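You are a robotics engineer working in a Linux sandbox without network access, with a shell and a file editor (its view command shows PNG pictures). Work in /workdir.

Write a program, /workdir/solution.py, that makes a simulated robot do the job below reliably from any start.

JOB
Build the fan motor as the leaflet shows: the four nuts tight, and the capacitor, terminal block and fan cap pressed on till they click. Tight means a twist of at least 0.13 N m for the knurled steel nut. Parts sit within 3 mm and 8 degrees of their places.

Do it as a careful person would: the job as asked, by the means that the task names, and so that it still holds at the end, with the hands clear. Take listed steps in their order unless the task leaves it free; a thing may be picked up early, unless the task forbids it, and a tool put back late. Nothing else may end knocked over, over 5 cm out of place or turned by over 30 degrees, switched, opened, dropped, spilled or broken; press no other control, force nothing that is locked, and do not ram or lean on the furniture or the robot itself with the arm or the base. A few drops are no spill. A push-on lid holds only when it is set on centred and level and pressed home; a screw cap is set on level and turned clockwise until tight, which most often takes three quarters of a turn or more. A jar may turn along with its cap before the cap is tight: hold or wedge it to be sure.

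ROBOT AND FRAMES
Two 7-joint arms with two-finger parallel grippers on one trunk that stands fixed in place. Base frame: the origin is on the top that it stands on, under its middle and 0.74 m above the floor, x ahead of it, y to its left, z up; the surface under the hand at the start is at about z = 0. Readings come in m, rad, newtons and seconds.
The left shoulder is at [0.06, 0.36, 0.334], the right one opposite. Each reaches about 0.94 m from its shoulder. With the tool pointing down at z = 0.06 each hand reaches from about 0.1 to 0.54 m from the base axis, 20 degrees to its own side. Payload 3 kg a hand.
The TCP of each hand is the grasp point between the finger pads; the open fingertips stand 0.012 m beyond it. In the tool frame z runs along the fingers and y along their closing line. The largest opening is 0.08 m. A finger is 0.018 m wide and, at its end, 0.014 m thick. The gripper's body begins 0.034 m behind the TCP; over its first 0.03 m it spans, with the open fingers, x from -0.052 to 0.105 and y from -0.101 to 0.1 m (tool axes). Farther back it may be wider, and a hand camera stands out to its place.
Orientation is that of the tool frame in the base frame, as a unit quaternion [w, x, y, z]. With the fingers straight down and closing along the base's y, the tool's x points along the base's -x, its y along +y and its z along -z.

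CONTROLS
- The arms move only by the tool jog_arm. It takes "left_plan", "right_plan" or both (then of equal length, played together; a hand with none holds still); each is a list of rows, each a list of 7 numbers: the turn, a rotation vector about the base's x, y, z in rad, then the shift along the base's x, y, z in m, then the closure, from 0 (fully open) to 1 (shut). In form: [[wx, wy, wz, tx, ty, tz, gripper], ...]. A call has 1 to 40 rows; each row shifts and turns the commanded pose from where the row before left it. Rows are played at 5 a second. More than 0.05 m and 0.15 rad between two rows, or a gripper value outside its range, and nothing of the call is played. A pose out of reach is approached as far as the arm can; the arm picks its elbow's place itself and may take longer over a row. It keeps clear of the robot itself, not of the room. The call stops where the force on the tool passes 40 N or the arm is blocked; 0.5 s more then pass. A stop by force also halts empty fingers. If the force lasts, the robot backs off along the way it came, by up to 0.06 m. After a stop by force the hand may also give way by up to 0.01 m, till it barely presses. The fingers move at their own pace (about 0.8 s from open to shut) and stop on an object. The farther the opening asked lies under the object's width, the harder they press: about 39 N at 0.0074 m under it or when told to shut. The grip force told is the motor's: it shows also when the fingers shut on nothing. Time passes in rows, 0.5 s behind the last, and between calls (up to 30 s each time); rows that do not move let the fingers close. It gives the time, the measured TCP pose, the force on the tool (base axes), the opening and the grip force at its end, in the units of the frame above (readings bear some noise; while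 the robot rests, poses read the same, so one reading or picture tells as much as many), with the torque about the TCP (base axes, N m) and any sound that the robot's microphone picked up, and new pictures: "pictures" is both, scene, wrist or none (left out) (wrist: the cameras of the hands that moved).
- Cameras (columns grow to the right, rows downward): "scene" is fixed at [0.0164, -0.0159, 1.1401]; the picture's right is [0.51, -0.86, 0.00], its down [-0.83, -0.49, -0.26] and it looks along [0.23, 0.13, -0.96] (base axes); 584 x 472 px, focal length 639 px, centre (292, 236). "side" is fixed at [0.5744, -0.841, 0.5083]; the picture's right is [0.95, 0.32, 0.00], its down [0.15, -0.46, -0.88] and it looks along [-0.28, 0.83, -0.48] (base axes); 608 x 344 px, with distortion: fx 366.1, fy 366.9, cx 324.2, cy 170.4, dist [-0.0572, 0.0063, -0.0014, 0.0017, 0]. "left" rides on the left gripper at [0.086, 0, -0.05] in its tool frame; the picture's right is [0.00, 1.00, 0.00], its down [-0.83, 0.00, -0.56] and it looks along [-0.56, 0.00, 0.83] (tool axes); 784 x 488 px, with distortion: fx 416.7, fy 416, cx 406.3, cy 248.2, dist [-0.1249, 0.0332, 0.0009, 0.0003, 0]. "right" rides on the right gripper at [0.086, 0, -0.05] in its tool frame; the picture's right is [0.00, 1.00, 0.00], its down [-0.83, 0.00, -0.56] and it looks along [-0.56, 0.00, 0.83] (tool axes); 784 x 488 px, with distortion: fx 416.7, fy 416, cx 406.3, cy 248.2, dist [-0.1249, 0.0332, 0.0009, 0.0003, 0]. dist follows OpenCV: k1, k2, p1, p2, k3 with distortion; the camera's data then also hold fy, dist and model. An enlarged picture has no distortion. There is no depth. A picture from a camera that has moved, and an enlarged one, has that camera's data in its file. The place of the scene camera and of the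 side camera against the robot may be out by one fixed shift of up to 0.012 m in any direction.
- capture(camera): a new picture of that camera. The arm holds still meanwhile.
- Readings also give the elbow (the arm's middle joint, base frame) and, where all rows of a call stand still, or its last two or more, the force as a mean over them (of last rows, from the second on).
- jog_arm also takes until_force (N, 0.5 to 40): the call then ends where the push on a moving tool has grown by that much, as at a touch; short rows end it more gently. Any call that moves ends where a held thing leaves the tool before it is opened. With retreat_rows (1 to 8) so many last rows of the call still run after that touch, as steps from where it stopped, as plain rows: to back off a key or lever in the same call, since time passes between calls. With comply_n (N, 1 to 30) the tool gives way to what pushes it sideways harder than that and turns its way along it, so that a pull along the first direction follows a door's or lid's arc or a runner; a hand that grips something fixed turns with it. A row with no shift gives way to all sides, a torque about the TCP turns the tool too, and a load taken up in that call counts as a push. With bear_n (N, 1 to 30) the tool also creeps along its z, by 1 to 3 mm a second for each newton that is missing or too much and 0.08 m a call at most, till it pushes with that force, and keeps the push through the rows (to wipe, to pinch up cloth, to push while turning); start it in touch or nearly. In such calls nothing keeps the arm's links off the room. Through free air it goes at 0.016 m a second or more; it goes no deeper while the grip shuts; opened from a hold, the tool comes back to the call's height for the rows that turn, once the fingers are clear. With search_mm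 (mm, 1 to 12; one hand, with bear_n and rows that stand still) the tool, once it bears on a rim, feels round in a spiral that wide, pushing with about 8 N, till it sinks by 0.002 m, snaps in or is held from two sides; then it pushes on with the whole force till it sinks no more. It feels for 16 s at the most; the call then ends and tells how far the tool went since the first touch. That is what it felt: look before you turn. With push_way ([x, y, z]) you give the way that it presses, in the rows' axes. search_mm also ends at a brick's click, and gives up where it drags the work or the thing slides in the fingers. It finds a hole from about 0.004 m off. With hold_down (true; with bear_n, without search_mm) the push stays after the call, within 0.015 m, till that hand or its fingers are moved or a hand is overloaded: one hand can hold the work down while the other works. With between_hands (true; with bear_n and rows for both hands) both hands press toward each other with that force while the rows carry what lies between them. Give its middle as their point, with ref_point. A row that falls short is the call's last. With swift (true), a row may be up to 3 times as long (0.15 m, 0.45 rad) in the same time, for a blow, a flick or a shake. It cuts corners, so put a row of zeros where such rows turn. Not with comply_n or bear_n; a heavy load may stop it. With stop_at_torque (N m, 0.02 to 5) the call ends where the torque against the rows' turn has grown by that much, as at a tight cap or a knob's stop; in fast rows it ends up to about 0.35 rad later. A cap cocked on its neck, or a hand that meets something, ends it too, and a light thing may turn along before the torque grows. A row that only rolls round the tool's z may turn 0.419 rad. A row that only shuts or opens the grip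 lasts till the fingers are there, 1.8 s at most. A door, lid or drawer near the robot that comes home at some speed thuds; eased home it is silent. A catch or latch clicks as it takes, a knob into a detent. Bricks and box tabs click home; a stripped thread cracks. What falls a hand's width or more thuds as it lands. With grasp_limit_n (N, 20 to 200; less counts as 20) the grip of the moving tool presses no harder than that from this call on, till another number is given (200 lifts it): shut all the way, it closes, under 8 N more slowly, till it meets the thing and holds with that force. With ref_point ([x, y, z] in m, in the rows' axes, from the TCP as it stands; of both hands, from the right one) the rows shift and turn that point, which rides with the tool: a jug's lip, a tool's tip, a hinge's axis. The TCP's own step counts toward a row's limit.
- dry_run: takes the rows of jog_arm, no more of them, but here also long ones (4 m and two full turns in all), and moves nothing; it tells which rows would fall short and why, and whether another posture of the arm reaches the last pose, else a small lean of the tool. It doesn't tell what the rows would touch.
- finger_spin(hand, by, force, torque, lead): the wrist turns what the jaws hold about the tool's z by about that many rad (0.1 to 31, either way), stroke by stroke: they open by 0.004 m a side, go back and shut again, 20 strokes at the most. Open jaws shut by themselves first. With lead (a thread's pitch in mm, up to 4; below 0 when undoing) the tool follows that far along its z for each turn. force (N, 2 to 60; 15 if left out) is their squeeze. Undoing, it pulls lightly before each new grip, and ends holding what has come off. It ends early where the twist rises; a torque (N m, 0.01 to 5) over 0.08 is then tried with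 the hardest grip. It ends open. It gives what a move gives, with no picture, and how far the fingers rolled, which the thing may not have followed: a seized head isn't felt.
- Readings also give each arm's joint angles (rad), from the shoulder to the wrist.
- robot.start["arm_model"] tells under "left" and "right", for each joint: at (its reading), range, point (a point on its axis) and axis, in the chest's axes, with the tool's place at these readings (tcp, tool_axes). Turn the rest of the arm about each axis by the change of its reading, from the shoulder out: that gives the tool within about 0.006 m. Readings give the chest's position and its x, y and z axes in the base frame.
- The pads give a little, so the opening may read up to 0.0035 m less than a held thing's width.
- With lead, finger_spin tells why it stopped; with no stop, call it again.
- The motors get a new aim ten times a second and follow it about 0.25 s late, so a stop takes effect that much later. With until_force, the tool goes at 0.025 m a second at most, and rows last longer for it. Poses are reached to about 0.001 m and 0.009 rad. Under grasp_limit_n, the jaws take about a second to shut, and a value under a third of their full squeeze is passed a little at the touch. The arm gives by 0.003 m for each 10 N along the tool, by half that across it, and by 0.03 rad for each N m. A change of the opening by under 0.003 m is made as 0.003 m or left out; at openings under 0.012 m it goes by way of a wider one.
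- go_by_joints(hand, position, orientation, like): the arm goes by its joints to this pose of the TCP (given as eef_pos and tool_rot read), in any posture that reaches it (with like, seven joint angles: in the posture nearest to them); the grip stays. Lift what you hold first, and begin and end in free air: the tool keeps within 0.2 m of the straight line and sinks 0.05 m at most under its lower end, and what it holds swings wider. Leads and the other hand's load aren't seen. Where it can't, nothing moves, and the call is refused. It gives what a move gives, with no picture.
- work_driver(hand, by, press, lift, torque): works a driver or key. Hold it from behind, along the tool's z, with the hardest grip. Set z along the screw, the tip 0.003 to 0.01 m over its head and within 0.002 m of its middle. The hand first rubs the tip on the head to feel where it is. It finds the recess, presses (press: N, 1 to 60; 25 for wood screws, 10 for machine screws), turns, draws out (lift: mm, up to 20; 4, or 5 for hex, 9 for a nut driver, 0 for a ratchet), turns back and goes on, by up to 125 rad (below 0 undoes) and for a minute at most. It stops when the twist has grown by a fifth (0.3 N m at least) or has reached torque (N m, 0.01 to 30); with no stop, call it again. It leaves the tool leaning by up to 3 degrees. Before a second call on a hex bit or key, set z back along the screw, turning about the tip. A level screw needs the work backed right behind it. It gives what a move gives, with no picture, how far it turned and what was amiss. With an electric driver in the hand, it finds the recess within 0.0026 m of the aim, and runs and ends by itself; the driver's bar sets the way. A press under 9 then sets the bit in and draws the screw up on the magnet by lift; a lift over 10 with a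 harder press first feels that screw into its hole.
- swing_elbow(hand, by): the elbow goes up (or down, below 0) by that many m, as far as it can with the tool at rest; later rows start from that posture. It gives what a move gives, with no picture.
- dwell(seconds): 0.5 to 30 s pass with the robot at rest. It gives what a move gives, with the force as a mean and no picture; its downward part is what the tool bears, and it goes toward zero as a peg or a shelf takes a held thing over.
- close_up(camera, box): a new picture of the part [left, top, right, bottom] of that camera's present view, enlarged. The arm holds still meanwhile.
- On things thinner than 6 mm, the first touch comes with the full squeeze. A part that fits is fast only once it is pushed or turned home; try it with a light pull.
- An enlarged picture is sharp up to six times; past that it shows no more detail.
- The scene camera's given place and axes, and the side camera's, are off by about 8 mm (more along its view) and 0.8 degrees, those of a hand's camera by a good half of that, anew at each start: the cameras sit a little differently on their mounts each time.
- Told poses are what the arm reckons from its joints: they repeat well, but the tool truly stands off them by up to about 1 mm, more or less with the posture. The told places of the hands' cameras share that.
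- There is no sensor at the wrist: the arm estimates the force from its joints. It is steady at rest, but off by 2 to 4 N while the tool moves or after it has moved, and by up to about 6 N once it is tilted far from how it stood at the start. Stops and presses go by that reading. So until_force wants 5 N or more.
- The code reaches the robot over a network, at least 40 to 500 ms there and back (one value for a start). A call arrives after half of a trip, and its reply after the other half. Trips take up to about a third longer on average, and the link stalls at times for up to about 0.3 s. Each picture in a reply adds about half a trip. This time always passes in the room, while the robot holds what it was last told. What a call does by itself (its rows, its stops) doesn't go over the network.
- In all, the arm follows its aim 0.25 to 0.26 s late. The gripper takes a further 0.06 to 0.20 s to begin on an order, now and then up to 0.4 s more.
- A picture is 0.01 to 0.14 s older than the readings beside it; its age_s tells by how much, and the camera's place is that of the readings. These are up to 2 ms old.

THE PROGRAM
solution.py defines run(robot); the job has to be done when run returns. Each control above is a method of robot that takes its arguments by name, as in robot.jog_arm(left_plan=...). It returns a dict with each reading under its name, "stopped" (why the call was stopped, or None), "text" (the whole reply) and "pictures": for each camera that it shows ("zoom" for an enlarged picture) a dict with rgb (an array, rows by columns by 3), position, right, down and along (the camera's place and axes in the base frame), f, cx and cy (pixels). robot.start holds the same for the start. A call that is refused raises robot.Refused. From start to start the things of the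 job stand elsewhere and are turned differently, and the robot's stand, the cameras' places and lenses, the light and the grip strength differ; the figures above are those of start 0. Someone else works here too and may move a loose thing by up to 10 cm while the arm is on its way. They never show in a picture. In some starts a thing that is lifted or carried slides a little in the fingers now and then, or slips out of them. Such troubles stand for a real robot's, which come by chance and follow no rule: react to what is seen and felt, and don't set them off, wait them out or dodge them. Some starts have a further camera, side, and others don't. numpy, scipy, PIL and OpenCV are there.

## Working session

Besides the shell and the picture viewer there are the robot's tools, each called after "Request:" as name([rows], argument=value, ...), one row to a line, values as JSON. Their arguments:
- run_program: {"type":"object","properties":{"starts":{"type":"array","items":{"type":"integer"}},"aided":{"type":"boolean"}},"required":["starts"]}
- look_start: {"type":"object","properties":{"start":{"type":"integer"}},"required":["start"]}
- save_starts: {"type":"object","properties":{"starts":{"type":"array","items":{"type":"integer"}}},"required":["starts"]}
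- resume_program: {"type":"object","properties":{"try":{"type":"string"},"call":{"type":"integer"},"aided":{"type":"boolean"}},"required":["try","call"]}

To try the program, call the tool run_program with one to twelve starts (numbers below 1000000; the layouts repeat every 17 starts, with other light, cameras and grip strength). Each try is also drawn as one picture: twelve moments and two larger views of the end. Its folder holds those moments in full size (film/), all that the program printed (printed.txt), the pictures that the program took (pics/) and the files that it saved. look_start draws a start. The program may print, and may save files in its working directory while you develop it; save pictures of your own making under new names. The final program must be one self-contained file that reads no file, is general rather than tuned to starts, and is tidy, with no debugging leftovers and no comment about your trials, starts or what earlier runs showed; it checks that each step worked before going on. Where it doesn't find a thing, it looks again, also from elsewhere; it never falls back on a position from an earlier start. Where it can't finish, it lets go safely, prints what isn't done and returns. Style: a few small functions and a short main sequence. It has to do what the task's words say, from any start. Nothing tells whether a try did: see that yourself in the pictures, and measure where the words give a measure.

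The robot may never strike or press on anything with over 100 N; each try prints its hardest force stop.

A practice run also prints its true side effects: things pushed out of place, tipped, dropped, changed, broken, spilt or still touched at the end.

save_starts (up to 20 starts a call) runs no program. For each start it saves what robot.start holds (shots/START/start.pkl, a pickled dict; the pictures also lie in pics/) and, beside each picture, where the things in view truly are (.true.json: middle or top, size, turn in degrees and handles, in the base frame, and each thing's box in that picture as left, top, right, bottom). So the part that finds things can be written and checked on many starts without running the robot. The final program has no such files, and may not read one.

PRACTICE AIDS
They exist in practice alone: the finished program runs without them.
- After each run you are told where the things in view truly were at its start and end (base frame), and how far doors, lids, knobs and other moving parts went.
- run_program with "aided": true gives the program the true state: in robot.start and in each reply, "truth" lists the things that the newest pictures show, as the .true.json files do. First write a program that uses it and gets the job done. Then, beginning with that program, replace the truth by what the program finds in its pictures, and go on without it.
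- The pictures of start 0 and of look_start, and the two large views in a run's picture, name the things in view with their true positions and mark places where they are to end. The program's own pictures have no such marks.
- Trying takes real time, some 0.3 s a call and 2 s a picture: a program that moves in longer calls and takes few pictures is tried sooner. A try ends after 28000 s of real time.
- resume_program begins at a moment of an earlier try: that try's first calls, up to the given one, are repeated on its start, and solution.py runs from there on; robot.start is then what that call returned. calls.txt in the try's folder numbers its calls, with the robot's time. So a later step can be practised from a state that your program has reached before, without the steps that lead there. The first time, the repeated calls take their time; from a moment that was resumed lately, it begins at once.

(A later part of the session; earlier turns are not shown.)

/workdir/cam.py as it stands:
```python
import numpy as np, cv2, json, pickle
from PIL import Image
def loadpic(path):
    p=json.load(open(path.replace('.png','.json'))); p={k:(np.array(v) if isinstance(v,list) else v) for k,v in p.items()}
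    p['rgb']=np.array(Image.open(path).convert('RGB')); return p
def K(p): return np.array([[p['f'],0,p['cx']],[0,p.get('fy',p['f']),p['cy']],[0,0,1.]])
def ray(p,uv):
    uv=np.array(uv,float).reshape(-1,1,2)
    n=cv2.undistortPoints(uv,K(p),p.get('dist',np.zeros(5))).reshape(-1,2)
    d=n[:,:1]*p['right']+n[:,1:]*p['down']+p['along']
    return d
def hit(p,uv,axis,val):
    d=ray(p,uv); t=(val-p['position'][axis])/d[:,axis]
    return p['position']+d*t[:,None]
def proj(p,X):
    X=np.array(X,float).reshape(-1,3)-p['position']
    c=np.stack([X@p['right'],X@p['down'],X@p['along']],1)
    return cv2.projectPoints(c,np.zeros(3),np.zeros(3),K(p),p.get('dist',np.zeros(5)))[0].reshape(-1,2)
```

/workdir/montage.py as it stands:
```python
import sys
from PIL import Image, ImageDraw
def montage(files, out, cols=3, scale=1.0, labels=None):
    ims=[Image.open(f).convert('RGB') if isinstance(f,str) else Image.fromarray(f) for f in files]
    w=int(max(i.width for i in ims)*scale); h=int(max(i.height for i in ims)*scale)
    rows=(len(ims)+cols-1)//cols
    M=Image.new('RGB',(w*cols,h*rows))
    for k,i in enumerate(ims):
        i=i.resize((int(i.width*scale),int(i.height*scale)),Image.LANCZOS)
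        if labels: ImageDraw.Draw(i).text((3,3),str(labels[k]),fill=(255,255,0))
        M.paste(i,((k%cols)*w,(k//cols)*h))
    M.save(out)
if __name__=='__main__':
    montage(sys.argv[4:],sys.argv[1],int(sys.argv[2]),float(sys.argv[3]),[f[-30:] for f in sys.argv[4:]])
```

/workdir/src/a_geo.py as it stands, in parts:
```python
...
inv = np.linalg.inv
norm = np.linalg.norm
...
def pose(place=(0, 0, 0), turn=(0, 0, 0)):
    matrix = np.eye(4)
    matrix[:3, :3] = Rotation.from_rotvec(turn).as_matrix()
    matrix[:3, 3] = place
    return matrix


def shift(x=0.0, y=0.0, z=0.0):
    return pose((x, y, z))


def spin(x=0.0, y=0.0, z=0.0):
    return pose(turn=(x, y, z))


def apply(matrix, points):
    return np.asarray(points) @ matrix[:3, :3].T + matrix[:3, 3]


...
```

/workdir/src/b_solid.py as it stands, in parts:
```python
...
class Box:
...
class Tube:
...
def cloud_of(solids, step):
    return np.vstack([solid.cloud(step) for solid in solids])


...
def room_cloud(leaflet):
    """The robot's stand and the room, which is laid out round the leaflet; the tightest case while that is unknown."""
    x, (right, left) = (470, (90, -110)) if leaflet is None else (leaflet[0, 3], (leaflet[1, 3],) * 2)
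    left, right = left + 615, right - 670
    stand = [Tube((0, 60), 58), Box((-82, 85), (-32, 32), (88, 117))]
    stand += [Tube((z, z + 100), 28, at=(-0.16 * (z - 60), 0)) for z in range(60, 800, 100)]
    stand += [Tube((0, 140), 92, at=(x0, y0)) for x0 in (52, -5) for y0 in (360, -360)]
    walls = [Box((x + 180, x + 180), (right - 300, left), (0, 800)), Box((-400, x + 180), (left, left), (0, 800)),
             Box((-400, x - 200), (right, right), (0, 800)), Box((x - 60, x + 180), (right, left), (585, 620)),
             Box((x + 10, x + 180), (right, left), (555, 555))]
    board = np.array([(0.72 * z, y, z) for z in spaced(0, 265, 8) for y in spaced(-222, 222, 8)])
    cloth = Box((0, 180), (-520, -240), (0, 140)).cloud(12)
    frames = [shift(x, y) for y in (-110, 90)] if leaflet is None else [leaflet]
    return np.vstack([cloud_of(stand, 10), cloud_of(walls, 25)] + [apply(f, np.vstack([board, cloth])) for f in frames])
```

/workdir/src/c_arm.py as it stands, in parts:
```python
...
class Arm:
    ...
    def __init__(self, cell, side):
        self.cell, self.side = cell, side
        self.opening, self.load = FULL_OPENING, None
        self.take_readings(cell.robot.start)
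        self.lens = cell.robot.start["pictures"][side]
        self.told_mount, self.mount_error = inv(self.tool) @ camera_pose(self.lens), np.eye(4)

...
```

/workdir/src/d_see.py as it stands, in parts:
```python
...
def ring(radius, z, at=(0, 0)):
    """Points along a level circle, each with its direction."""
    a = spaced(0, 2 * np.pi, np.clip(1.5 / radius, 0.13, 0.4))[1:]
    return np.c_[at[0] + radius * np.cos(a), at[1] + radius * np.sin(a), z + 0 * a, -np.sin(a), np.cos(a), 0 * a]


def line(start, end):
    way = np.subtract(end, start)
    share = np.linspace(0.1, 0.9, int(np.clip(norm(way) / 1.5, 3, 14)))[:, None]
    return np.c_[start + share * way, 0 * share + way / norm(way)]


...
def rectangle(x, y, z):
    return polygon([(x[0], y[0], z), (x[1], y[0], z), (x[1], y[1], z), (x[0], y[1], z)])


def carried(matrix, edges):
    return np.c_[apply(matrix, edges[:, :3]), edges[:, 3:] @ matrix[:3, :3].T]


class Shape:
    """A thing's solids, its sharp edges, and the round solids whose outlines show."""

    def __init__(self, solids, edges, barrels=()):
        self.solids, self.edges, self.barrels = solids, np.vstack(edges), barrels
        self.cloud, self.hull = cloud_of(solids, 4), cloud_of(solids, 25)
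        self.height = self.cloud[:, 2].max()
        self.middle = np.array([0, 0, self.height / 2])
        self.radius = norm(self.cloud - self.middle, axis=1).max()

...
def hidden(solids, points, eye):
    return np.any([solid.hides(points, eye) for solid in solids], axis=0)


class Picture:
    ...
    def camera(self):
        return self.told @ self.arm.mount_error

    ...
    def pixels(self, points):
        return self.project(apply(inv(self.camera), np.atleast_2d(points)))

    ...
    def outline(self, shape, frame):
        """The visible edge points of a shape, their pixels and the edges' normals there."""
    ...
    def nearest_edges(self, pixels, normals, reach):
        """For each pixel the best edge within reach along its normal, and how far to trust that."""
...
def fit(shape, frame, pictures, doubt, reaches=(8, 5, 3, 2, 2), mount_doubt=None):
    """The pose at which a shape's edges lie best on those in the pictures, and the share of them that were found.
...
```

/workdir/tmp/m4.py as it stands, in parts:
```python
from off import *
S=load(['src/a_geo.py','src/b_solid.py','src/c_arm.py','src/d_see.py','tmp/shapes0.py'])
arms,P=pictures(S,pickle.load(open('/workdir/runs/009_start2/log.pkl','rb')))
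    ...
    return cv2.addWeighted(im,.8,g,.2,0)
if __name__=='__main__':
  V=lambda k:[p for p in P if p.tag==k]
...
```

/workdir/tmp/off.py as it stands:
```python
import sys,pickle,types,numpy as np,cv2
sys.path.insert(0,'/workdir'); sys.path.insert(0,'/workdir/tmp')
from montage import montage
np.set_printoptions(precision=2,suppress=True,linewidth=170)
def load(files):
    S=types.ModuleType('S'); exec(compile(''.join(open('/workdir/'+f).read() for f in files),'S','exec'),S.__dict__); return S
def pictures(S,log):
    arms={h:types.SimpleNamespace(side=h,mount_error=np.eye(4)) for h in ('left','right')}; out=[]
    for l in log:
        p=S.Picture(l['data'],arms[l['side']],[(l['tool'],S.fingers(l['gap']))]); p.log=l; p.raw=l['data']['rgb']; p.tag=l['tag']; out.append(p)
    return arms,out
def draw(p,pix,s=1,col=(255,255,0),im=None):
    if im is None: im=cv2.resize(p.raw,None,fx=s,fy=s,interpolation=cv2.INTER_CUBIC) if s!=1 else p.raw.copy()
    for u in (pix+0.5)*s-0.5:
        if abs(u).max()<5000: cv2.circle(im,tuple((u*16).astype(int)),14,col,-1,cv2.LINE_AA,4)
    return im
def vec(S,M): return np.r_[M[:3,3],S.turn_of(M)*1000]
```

View /workdir/tmp/a.png

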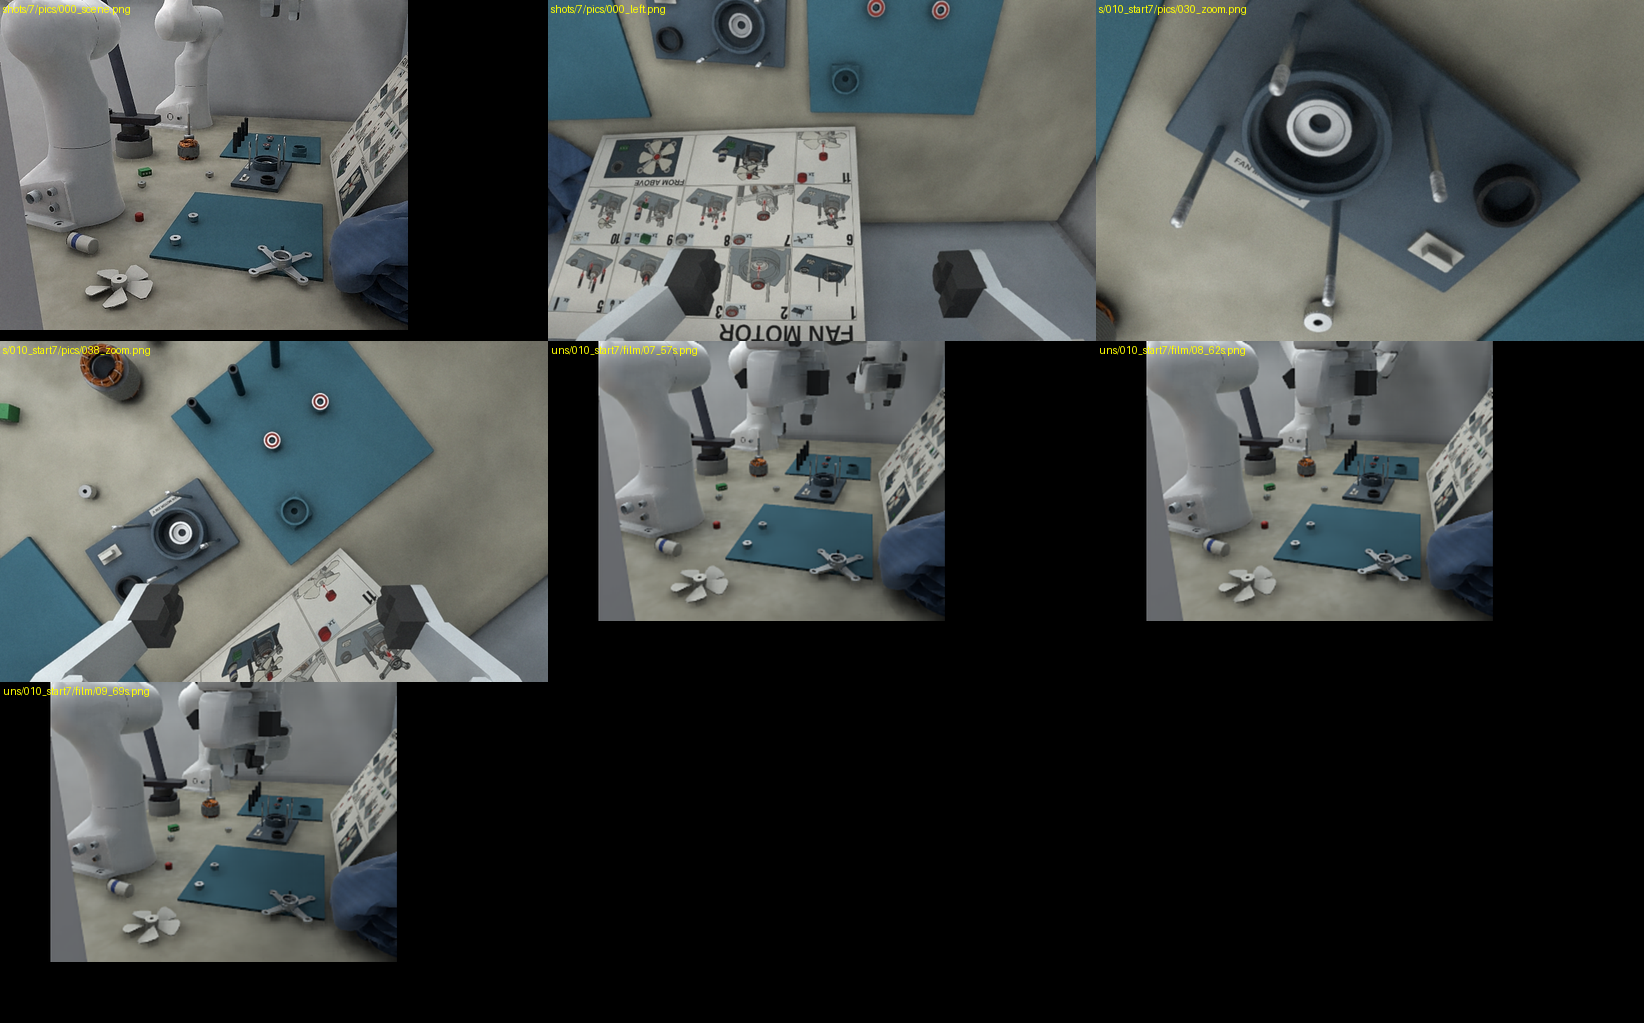

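```bash
cd /workdir; python3 - <<'E'
import json,glob,numpy as np
from montage import montage
fs=[]
for s in range(17):
    for c in ('scene','side'):
        f=f'shots/{s}/pics/000_{c}'
        try: d=json.load(open(f+'.json'))
        except: continue
        d=d.get('camera',d)
        if d['along'][1]>0.35 and d['along'][2]>-0.7: fs.append(f+'.png'); print(f,np.round(d['position'],2),np.round(d['along'],2))
montage(fs[:9],'tmp/a.png',3,0.8)
E
```

```text
shots/0/pics/000_side [ 0.57 -0.84  0.51] [-0.28  0.83 -0.48]
shots/1/pics/000_side [ 0.52 -0.89  0.38] [-0.26  0.9  -0.35]
shots/2/pics/000_side [ 0.55 -0.75  0.54] [-0.31  0.78 -0.54]
shots/3/pics/000_side [ 0.47 -1.62  0.59] [-0.07  0.96 -0.28]
shots/5/pics/000_side [ 0.36 -1.32  0.46] [-0.03  0.96 -0.28]
shots/6/pics/000_side [ 0.57 -0.71  0.36] [-0.42  0.85 -0.31]
shots/7/pics/000_scene [ 0.48 -1.03  0.36] [-0.25  0.91 -0.34]
shots/8/pics/000_side [ 0.41 -0.96  0.5 ] [-0.06  0.89 -0.46]
shots/9/pics/000_side [ 0.38 -0.82  0.52] [-0.07  0.87 -0.49]
shots/10/pics/000_side [ 0.55 -0.88  0.4 ] [-0.27  0.89 -0.36]
shots/11/pics/000_side [ 0.38 -1.22  0.5 ] [-0.06  0.95 -0.31]
shots/12/pics/000_scene [ 0.48 -0.75  0.66] [-0.21  0.74 -0.64]
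shots/12/pics/000_side [-0.34 -0.43  0.82] [ 0.53  0.62 -0.58]
shots/13/pics/000_side [ 0.49 -0.93  0.48] [-0.2   0.86 -0.47]
shots/14/pics/000_side [ 0.45 -1.09  0.53] [-0.12  0.93 -0.34]
shots/16/pics/000_scene [ 0.58 -0.9   0.41] [-0.3   0.87 -0.39]
```

View /workdir/tmp/a.png

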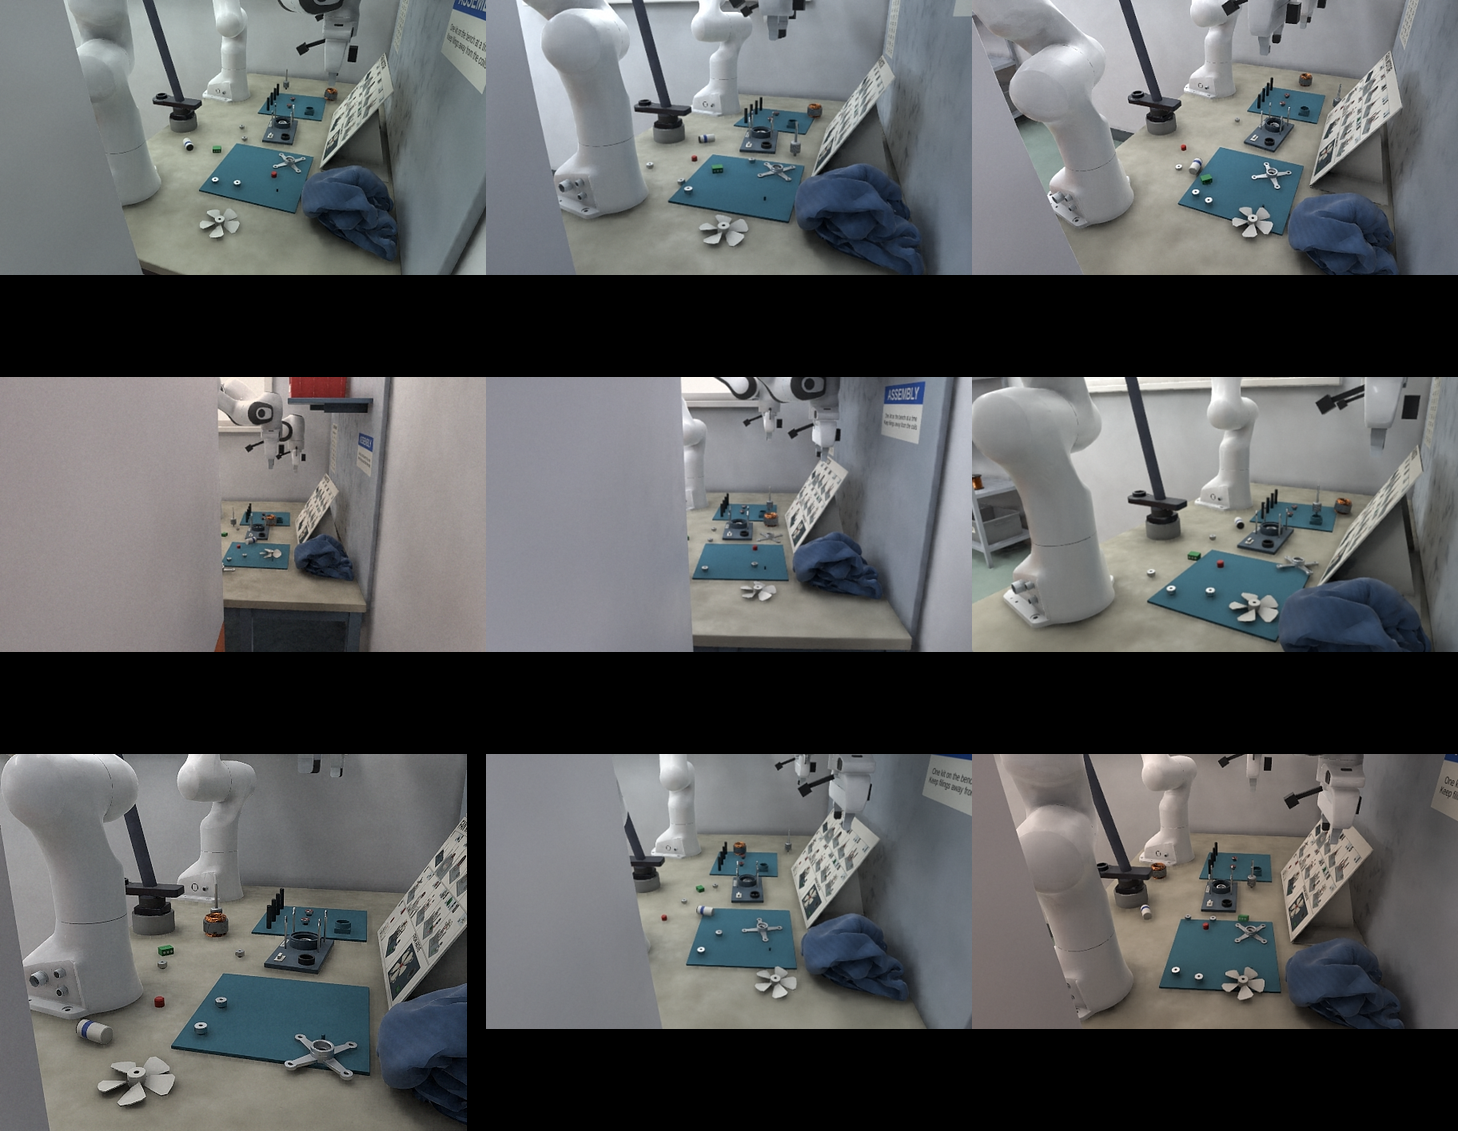

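```bash
cd /workdir; python3 - <<'E'
import cv2,numpy as np
from montage import montage
ims=[]
for s,(x0,y0) in ((3,(260,0)),(5,(230,0)),(6,(350,0)),(11,(240,0))):
    im=cv2.imread(f'shots/{s}/pics/000_side.png')[...,::-1]; c=cv2.resize(im[y0:y0+100,x0:x0+160],None,fx=5,fy=5,interpolation=cv2.INTER_CUBIC); ims.append(c)
montage(ims,'tmp/a.png',2,1)
E
```

```text
(no output)
```

View /workdir/tmp/a.png

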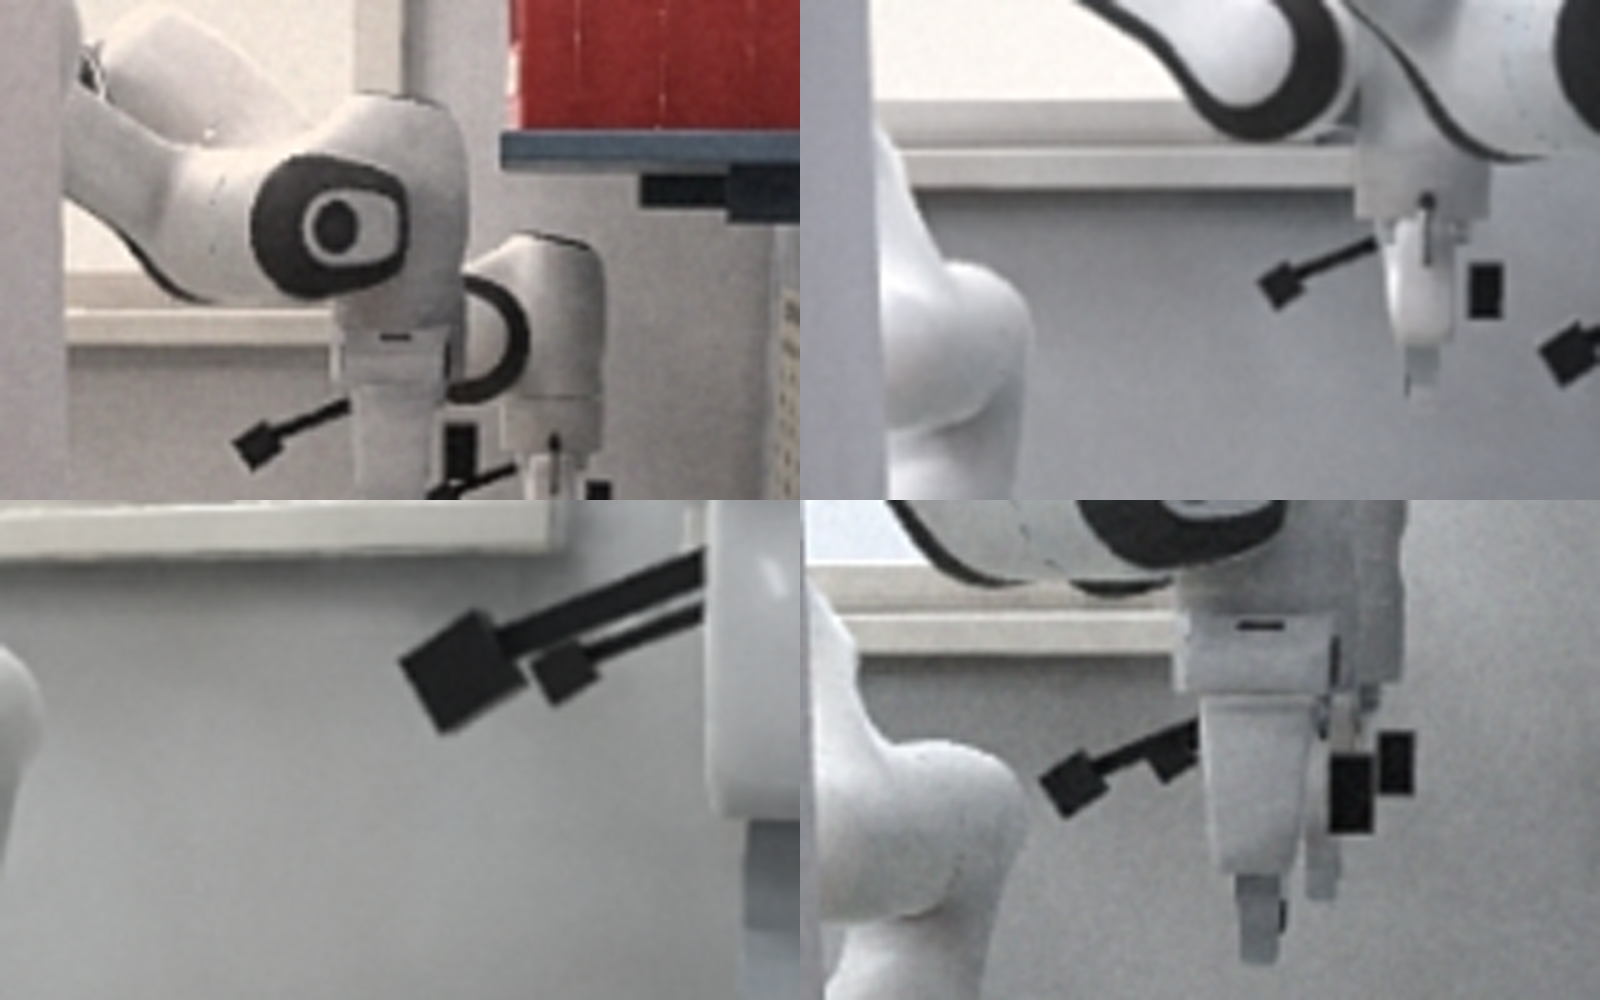

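```bash
cd /workdir; python3 - <<'E'
from cam import *
for s,off,pts in ((3,(260,0),[(200,310),(200,343)]),(5,(230,0),[(300,150),(300,187)]),(6,(350,0),[(547,50),(573,50),(547,8)]),(11,(240,0),[(200,116),(200,152)])):
    p=loadpic(f'shots/{s}/pics/000_side.png') if True else 0
    dy={5:-0.1}.get(s,0)
    print(s,[[(hit(p,np.array(off)+np.array(u)/5,1,y+dy)*1000).round().tolist() for y in (0.67,0.725)] for u in pts])
E
```

```text
3 [[[[193.0, 670.0, 472.0]], [[187.0, 725.0, 469.0]]], [[[193.0, 670.0, 441.0]], [[186.0, 725.0, 437.0]]]]
5 [[[[169.0, 570.0, 475.0]], [[164.0, 625.0, 475.0]]], [[[169.0, 570.0, 447.0]], [[163.0, 625.0, 447.0]]]]
6 [[[[354.0, 670.0, 444.0]], [[345.0, 725.0, 447.0]]], [[[369.0, 670.0, 443.0]], [[361.0, 725.0, 447.0]]], [[[351.0, 670.0, 468.0]], [[343.0, 725.0, 472.0]]]]
11 [[[[95.0, 670.0, 476.0]], [[87.0, 725.0, 475.0]]], [[[95.0, 670.0, 449.0]], [[86.0, 725.0, 448.0]]]]
```

```bash
cd /workdir
python3 - <<'E'
s=open('src/b_solid.py').read()
s=s.replace('''             Box((x + 10, x + 180), (right, left), (555, 555))]''','''             Box((x + 10, x + 180), (right, left), (555, 555)),
             Box((-400, x - 90), (max(left - 75, 445), left), (435, 480))]''')
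open('src/b_solid.py','w').write(s)
E
cat > src/e_parts.py <<'E'

# ---------------------------------------------------------------- the parts

def rings(*sizes, at=(0, 0)):
    return np.vstack([ring(radius, z, at) for radius, z in sizes])


def repeated(edges, count):
    return np.vstack([carried(spin(z=2 * np.pi * k / count), edges) for k in range(count)])


def base_shape():
    studs = [Tube((12, 79), 2.5, at=stud) for stud in STUDS]
    solids = [Box((-89.6, 89.6), (-51.7, 51.7), (0, 11)), Tube((12, 32), 32.7, 29.1, AXIS),
              Tube((12, 22), 14.6, 11.8, AXIS), Tube((12, 23.6), 15.9, 13.6, SOCKET),
              Box((48, 76), (-36, -20), (12, 14.8)), Box((53.3, 70.7), (-30.8, -25.2), (15, 22))]
    edges = [rectangle((-89.6, 89.6), (-51.7, 51.7), 10.9), rectangle((-58, -12), (-48.9, -39.9), 12.2),
             rectangle((48, 76), (-36, -20), 14.8), rectangle((53.3, 70.7), (-30.8, -25.2), 22),
             rings((15.9, 23.6), (13.6, 23.6), at=SOCKET),
             rings((14.55, 21.9), (11.85, 21.9), (5.05, 16.8), (32.7, 31.9), (29.1, 31.9), at=AXIS)]
    return Shape(solids + studs + [Tube((79, 82), 1.5, at=stud) for stud in STUDS], edges, studs)


def shield_shape():
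    ends = [(48.08, 0), (0, 48.08), (-48.08, 0), (0, -48.08)]
    solids = [Tube((0, 11), 15, 5.4), Tube((11, 17), 14.9, 11.6), Box((-42, 42), (-5, 5), (0, 5)),
              Box((-5, 5), (-42, 42), (0, 5))] + [Tube((0, 5), 7.3, 3.3, end) for end in ends]
    arm = [line((14, 7.5, 5), (42, 4.9, 5)), line((14, -7.5, 5), (42, -4.9, 5)), rings((7.3, 4.9), (3.4, 4.9), at=ends[0])]
    return Shape(solids, [repeated(np.vstack(arm), 4), rings((14.8, 17), (11.8, 17), (5.4, 9.7))])


def fan_shape():
    corners = [(11, -3.8, 5.5), (37.8, -15.9, 4), (43.8, -11.4, 5), (45.3, 0, 7), (43.8, 11.4, 9), (37.8, 15.9, 10),
               (11, 3.8, 8.5)]
    blade = np.vstack([line(a, b) for a, b in zip(corners, corners[1:])])
    hub = Tube((0, 16), 11, 3.1)
    return Shape([hub], [repeated(blade, 5), rings((10.9, 15.9), (3.1, 16), (10.9, 0.1), (3.1, 0))], [hub],
                 sweep=[Tube((3, 11), 45, 11)])


def block_shape():
    x, y = (-13.2, 13.2), (-7.4, 7.4)
    edges = [rectangle(x, y, z) for z in (0, 9, 19.8)] + [line((a, b, 0), (a, b, 20)) for a in x for b in y]
    edges += [ring(2.4, 20, (a, 0)) for a in (-8, 0, 8)] + [rectangle((-9.2, 9.2), (-3.3, 3.3), 0)]
    return Shape([Box(x, y, (0, 19.9))], edges)


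def turned_shape(barrels, sizes, others=()):
    return Shape([*barrels, *others], [rings(*sizes)], barrels)


AXIS, SOCKET, HEADER = (-35, 0), (62, 24), (62, -28)
STUDS = [(AXIS[0] + x, y) for x in (-34, 34) for y in (-34, 34)]
SHAPES = {
    "base": base_shape(), "shield": shield_shape(), "fan": fan_shape(), "block": block_shape(),
    "bearing": turned_shape([Tube((0, 7), 11, 4.3)], [(r, z) for r in (6.2, 9.4, 10.6) for z in (0, 7)]),
    "stator": turned_shape([Tube((9.5, 36.5), 29, 15.9)],
                           [(28.9, 36.3), (15.9, 36.3), (28.9, 9.7), (15.9, 9.7), (25.5, 40.5), (17.2, 40.5)],
                           [Tube((0, 9.5), 24, 18.5), Tube((36.5, 46), 24, 18.5)]),
    "rotor": turned_shape([Tube((14.2, 38.7), 14.7), Tube((42, 78.9), 3.9), Tube((78.9, 102), 3), Tube((0, 11), 3.9)],
                          [(13.4, 41.75), (14.7, 38.7), (14.7, 14.2), (3.8, 78.9), (2.05, 103), (13.4, 11)],
                          [Tube((11, 41.75), 13.4), Tube((102, 103), 2)]),
    "sleeve": turned_shape([Tube((0.6, 55.4), 6, 2.8)], [(6, 55.3), (2.75, 54.9), (6, 0.7), (2.75, 1.1)],
                           [Tube((0, 56), 5, 3.8)]),
    "nut": turned_shape([Tube((4.3, 12.6), 9, 3)], [(8.5, 13), (3, 12.8), (8.9, 4.3), (6, 0), (3, 0.2)],
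                        [Tube((0, 13), 6, 3.2)]),
    "cap": turned_shape([Tube((0, 12), 8)], [(8, 11.9), (6, 14), (8, 0.3), (3.1, 0)], [Tube((12, 14), 6)]),
    "capacitor": turned_shape([Tube((1, 45), 12.5)], [(12.5, 25.5), (12.5, 35.5), (12.2, 0.7), (11.8, 46), (11, 48.6)],
                              [Tube((0, 49), 11)]),
}

E
python3 - <<'E'
s=open('/workdir/src/d_see.py').read()
s=s.replace('def __init__(self, solids, edges, barrels=()):','def __init__(self, solids, edges, barrels=(), sweep=()):').replace('cloud_of(solids, 4), cloud_of(solids, 25)','cloud_of([*solids, *sweep], 4), cloud_of([*solids, *sweep], 25)')
open('/workdir/src/d_see.py','w').write(s)
E
cat > tmp/m5.py <<'E'
from off import *
S=load(['src/a_geo.py','src/b_solid.py','src/c_arm.py','src/d_see.py','src/e_parts.py'])
arms,P=pictures(S,pickle.load(open('/workdir/runs/009_start2/log.pkl','rb')))
for h,m in pickle.load(open('/workdir/tmp/mount9.pkl','rb')).items(): arms[h].mount_error=m
FR=pickle.load(open('/workdir/tmp/FR.pkl','rb'))
for k,dz in dict(bearing=-1.35,stator=-.85,rotor=-1.35,sleeve=-.85,nut=-.7,cap=-.3,fan=-.4,shield=-.7).items(): FR[k]=FR[k]@S.shift(z=dz)
FR['shield']=FR['shield']@S.spin(z=np.pi/4-.013)
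FR['capacitor']=S.shift(214,-160,12.2)@S.spin(z=np.radians(-174))@S.spin(x=np.pi/2)@S.shift(z=-24.5)
FR['block']=S.shift(265.9,-202.7,13.2)@S.spin(z=np.radians(43+180))@S.spin(x=np.pi/2)@S.shift(z=-10)
ims=[]
for k,F in FR.items():
    V=[p for p in P if p.tag==k]; sh=S.SHAPES[k]
    G,sc=S.fit(sh,F,V,(1,1,1,.03,.03,.03),(12,8,5,3,2,2)); print(k,vec(S,S.inv(F)@G),round(sc,2)); FR[k]=G
    if k in sys.argv[1:]: ims+=[draw(p,p.outline(sh,G)[1]) for p in V]
pickle.dump(FR,open('/workdir/tmp/FR2.pkl','wb'))
montage(ims,'/workdir/tmp/a.png',4,0.6)
E
python3 tmp/m5.py fan block capacitor stator nut
```

```text
bearing [0.06 0.   0.05 5.44 0.02 0.01] 0.64
stator [ 0.47  0.43 -0.35 11.18 -6.65  0.01] 0.65
rotor [-0.01  0.05 -0.   -0.2  -1.04 -0.  ] 0.84
sleeve [ 0.03  0.13 -0.17  1.69 -0.07  0.  ] 0.71
nut [-0.09  0.04  0.11  1.49 -0.65  0.  ] 0.64
cap [  0.26   0.03  -0.11   2.47 -22.06  -0.  ] 0.53
fan [-0.11  0.04  0.66  0.78  5.41 23.25] 0.44
shield [ 0.01  0.09 -0.12  0.75  4.39 -6.01] 0.85
capacitor [ 0.34  0.32 -0.61 19.   -7.04 -0.  ] 0.61
block [ 0.07 -0.05  0.2   5.92 -2.77  0.1 ] 0.57
```

View /workdir/tmp/a.png

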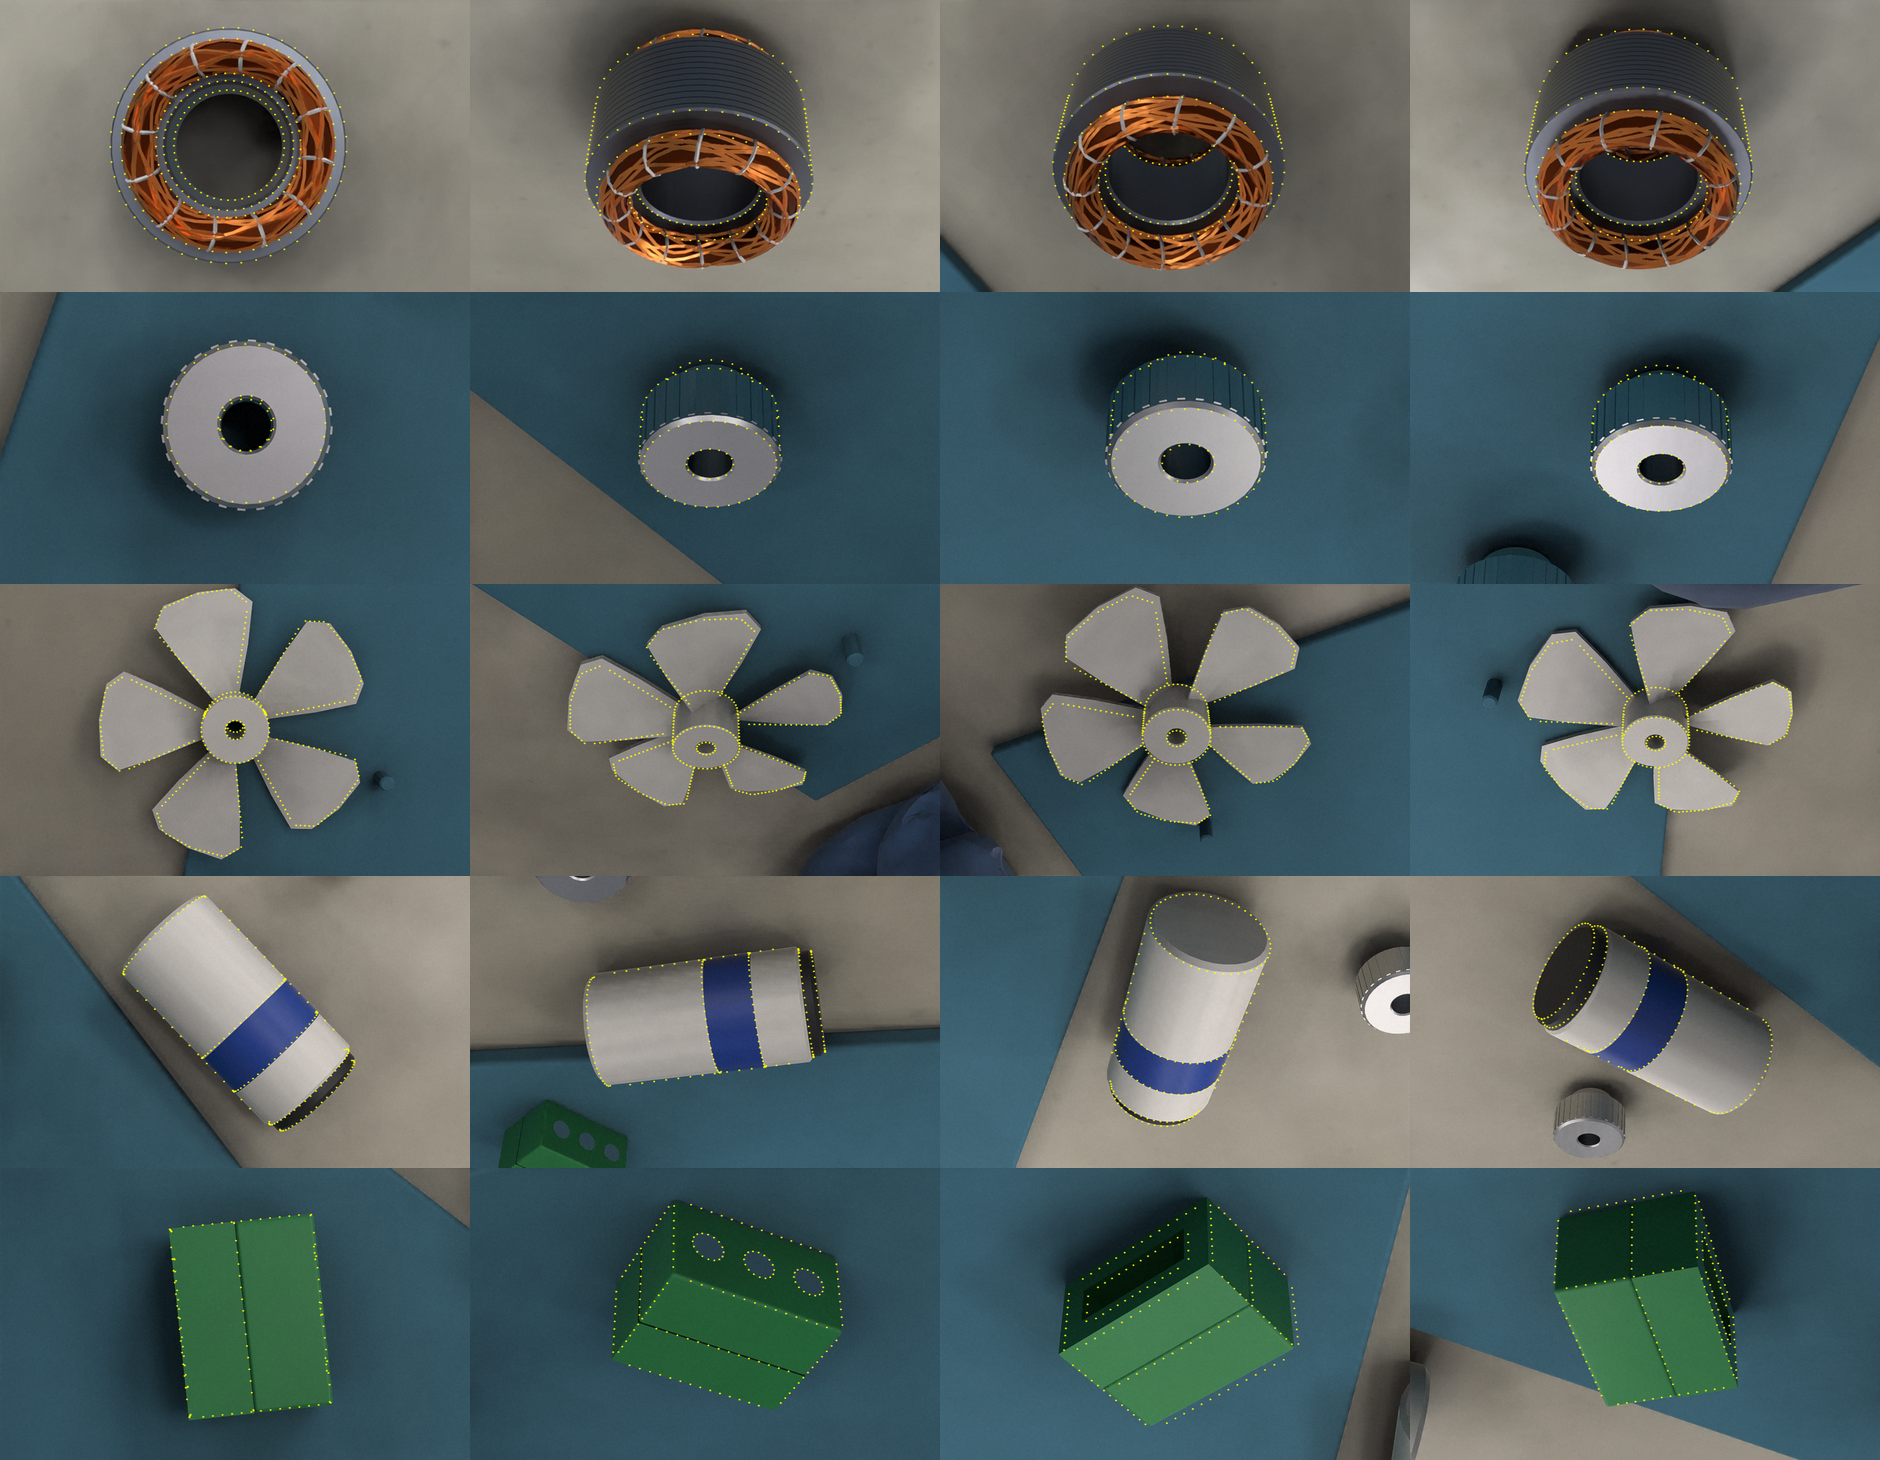

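```bash
cd /workdir; cat > tmp/m6.py <<'E'
from off import *
from scipy.optimize import least_squares
S=load(['src/a_geo.py','src/b_solid.py','src/c_arm.py','src/d_see.py','src/e_parts.py'])
arms,P=pictures(S,pickle.load(open('/workdir/runs/009_start2/log.pkl','rb')))
for h,m in pickle.load(open('/workdir/tmp/mount9.pkl','rb')).items(): arms[h].mount_error=m
FR=pickle.load(open('/workdir/tmp/FR2.pkl','rb'))
def ring(r,z,at=(0,0),n=48):
    a=np.arange(n)*2*np.pi/n; return np.c_[at[0]+r*np.cos(a),at[1]+r*np.sin(a),z+0*a,-np.sin(a),np.cos(a),0*a]
def line(a,b):
    w=np.subtract(b,a); s=np.linspace(.1,.9,8)[:,None]; return np.c_[a+s*w,0*s+w/np.linalg.norm(w)]
def ba(k,make,x0,sig,V=None,F=None,reaches=(10,6,4,3,2,2),solids=None):
    V=V or [p for p in P if p.tag==k]; F=FR[k] if F is None else F; x0=np.array(x0,float); n=len(x0); solids=solids or S.SHAPES[k].solids
    sc=np.r_[np.ones(n)*sig,1,1,1,.01,.01,.05,np.ones(3*len(V))*.25]; x=np.zeros(len(sc))
    def fr(x,i): y=x*sc; return S.shift(*y[n+6+3*i:n+9+3*i])@F@S.pose(y[n:n+3],y[n+3:n+6])
    for r in reaches:
        M=[]; E=make(x0+(x*sc)[:n])
        for i,p in enumerate(V):
            G=fr(x,i); vis=~S.hidden(solids,E[:,:3],S.apply(S.inv(G),p.camera[:3,3])); pl=S.carried(G,E[vis]); u=p.pixels(pl[:,:3]); t=p.pixels(pl[:,:3]+.1*pl[:,3:])-u; nn=t[:,::-1]*[1,-1]/np.linalg.norm(t,axis=1,keepdims=True)
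            M.append((vis,nn,*p.nearest_edges(u,nn,r)))
        def f(x):
            E=make(x0+(x*sc)[:n]); return np.r_[np.concatenate([((p.pixels(S.apply(fr(x,i),E[vis,:3]))-tg)*nn).sum(1)*w/r*3 for i,(p,(vis,nn,tg,w)) in enumerate(zip(V,M))]),x]
        x=least_squares(f,x,loss='soft_l1',max_nfev=8).x
    print(k,x0+(x*sc)[:n],(x*sc)[n:n+6]); return [draw(p,p.pixels(S.apply(fr(x,i),make(x0+(x*sc)[:n])[M[i][0],:3]))) for i,p in enumerate(V)]
rings=lambda x:np.vstack([ring(*v) for v in np.reshape(x,(-1,2))])
if __name__=='__main__':
  def fan(x):
    c=x.reshape(-1,3); return np.vstack([S.repeated(np.vstack([line(a,b) for a,b in zip(c,c[1:])]),5),ring(10.9,15.9),ring(3.1,16)])
  ims=ba('fan',fan,np.ravel([(11,-3.8,8.5),(37.8,-15.9,12),(43.8,-11.4,11),(45.3,0,8),(43.8,11.4,5),(37.8,15.9,4),(11,3.8,6.5)]),2,F=FR['fan']@S.spin(z=-.023)@S.shift(z=-.6),reaches=(20,12,8,6,4,3,2))
  ims+=ba('stator',rings,[28.9,36.3,15.9,36.3,28.9,10.5,15.9,10.5,25.5,40.5,17.2,40.5],.6,F=pickle.load(open('/workdir/tmp/FR.pkl','rb'))['stator']@S.shift(z=-.85))
  ba('capacitor',rings,[12.5,25.5,12.5,35.5,12.2,.7,11.8,46,11,48.6],.4)
  ba('nut',rings,[8.5,13,3,12.8,8.9,4.3,6,0],.4); ba('cap',rings,[8,11.9,6,14,8,.3],.4); ba('sleeve',rings,[6,55.3,2.75,54.9,6,.7],.3)
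  ba('rotor',rings,[13.4,41.75,14.7,38.7,14.7,14.2,3.8,78.9,2.05,103,13.4,11],.4)
  montage(ims,'/workdir/tmp/a.png',4,0.5)
E
time python3 tmp/m6.py
```

```text
fan [ 10.62  -4.78   3.28  38.15 -16.67   3.32  44.26 -11.93   3.32  45.83  -0.07   6.78  44.29  11.81  10.28  38.17  16.59  10.27  10.63   4.75  10.29] [ 0.08 -0.01  0.32  0.   -0.01 -0.01]
stator [28.82 36.15 15.91 36.29 28.8  10.28 15.1  10.88 25.36 40.16 17.1  40.84] [ 0.26  0.14 -0.12  0.01  0.   -0.  ]
capacitor [12.57 25.65 12.56 35.62 12.51  0.6  11.88 45.73 10.62 48.67] [ 0.   -0.46  0.1  -0.02  0.   -0.  ]
nut [ 8.49 12.85  2.85 12.5   9.01  4.3   6.74  1.48] [ 0.03 -0.08  0.05 -0.    0.    0.  ]
cap [ 7.98 11.87  5.98 13.89  8.22  0.46] [ 0.09  0.24  0.07  0.    0.02 -0.02]
sleeve [ 6.   55.37  2.7  55.09  5.97  0.39] [ 0.07 -0.12  0.08 -0.   -0.   -0.  ]
rotor [ 13.47  41.87  14.7   38.58  14.61  14.07   3.87  78.65   2.1  102.96  14.51  13.8 ] [-0.11  0.03  0.11  0.    0.   -0.  ]
real	0m4.982s
user	0m8.334s
sys	0m0.258s
```

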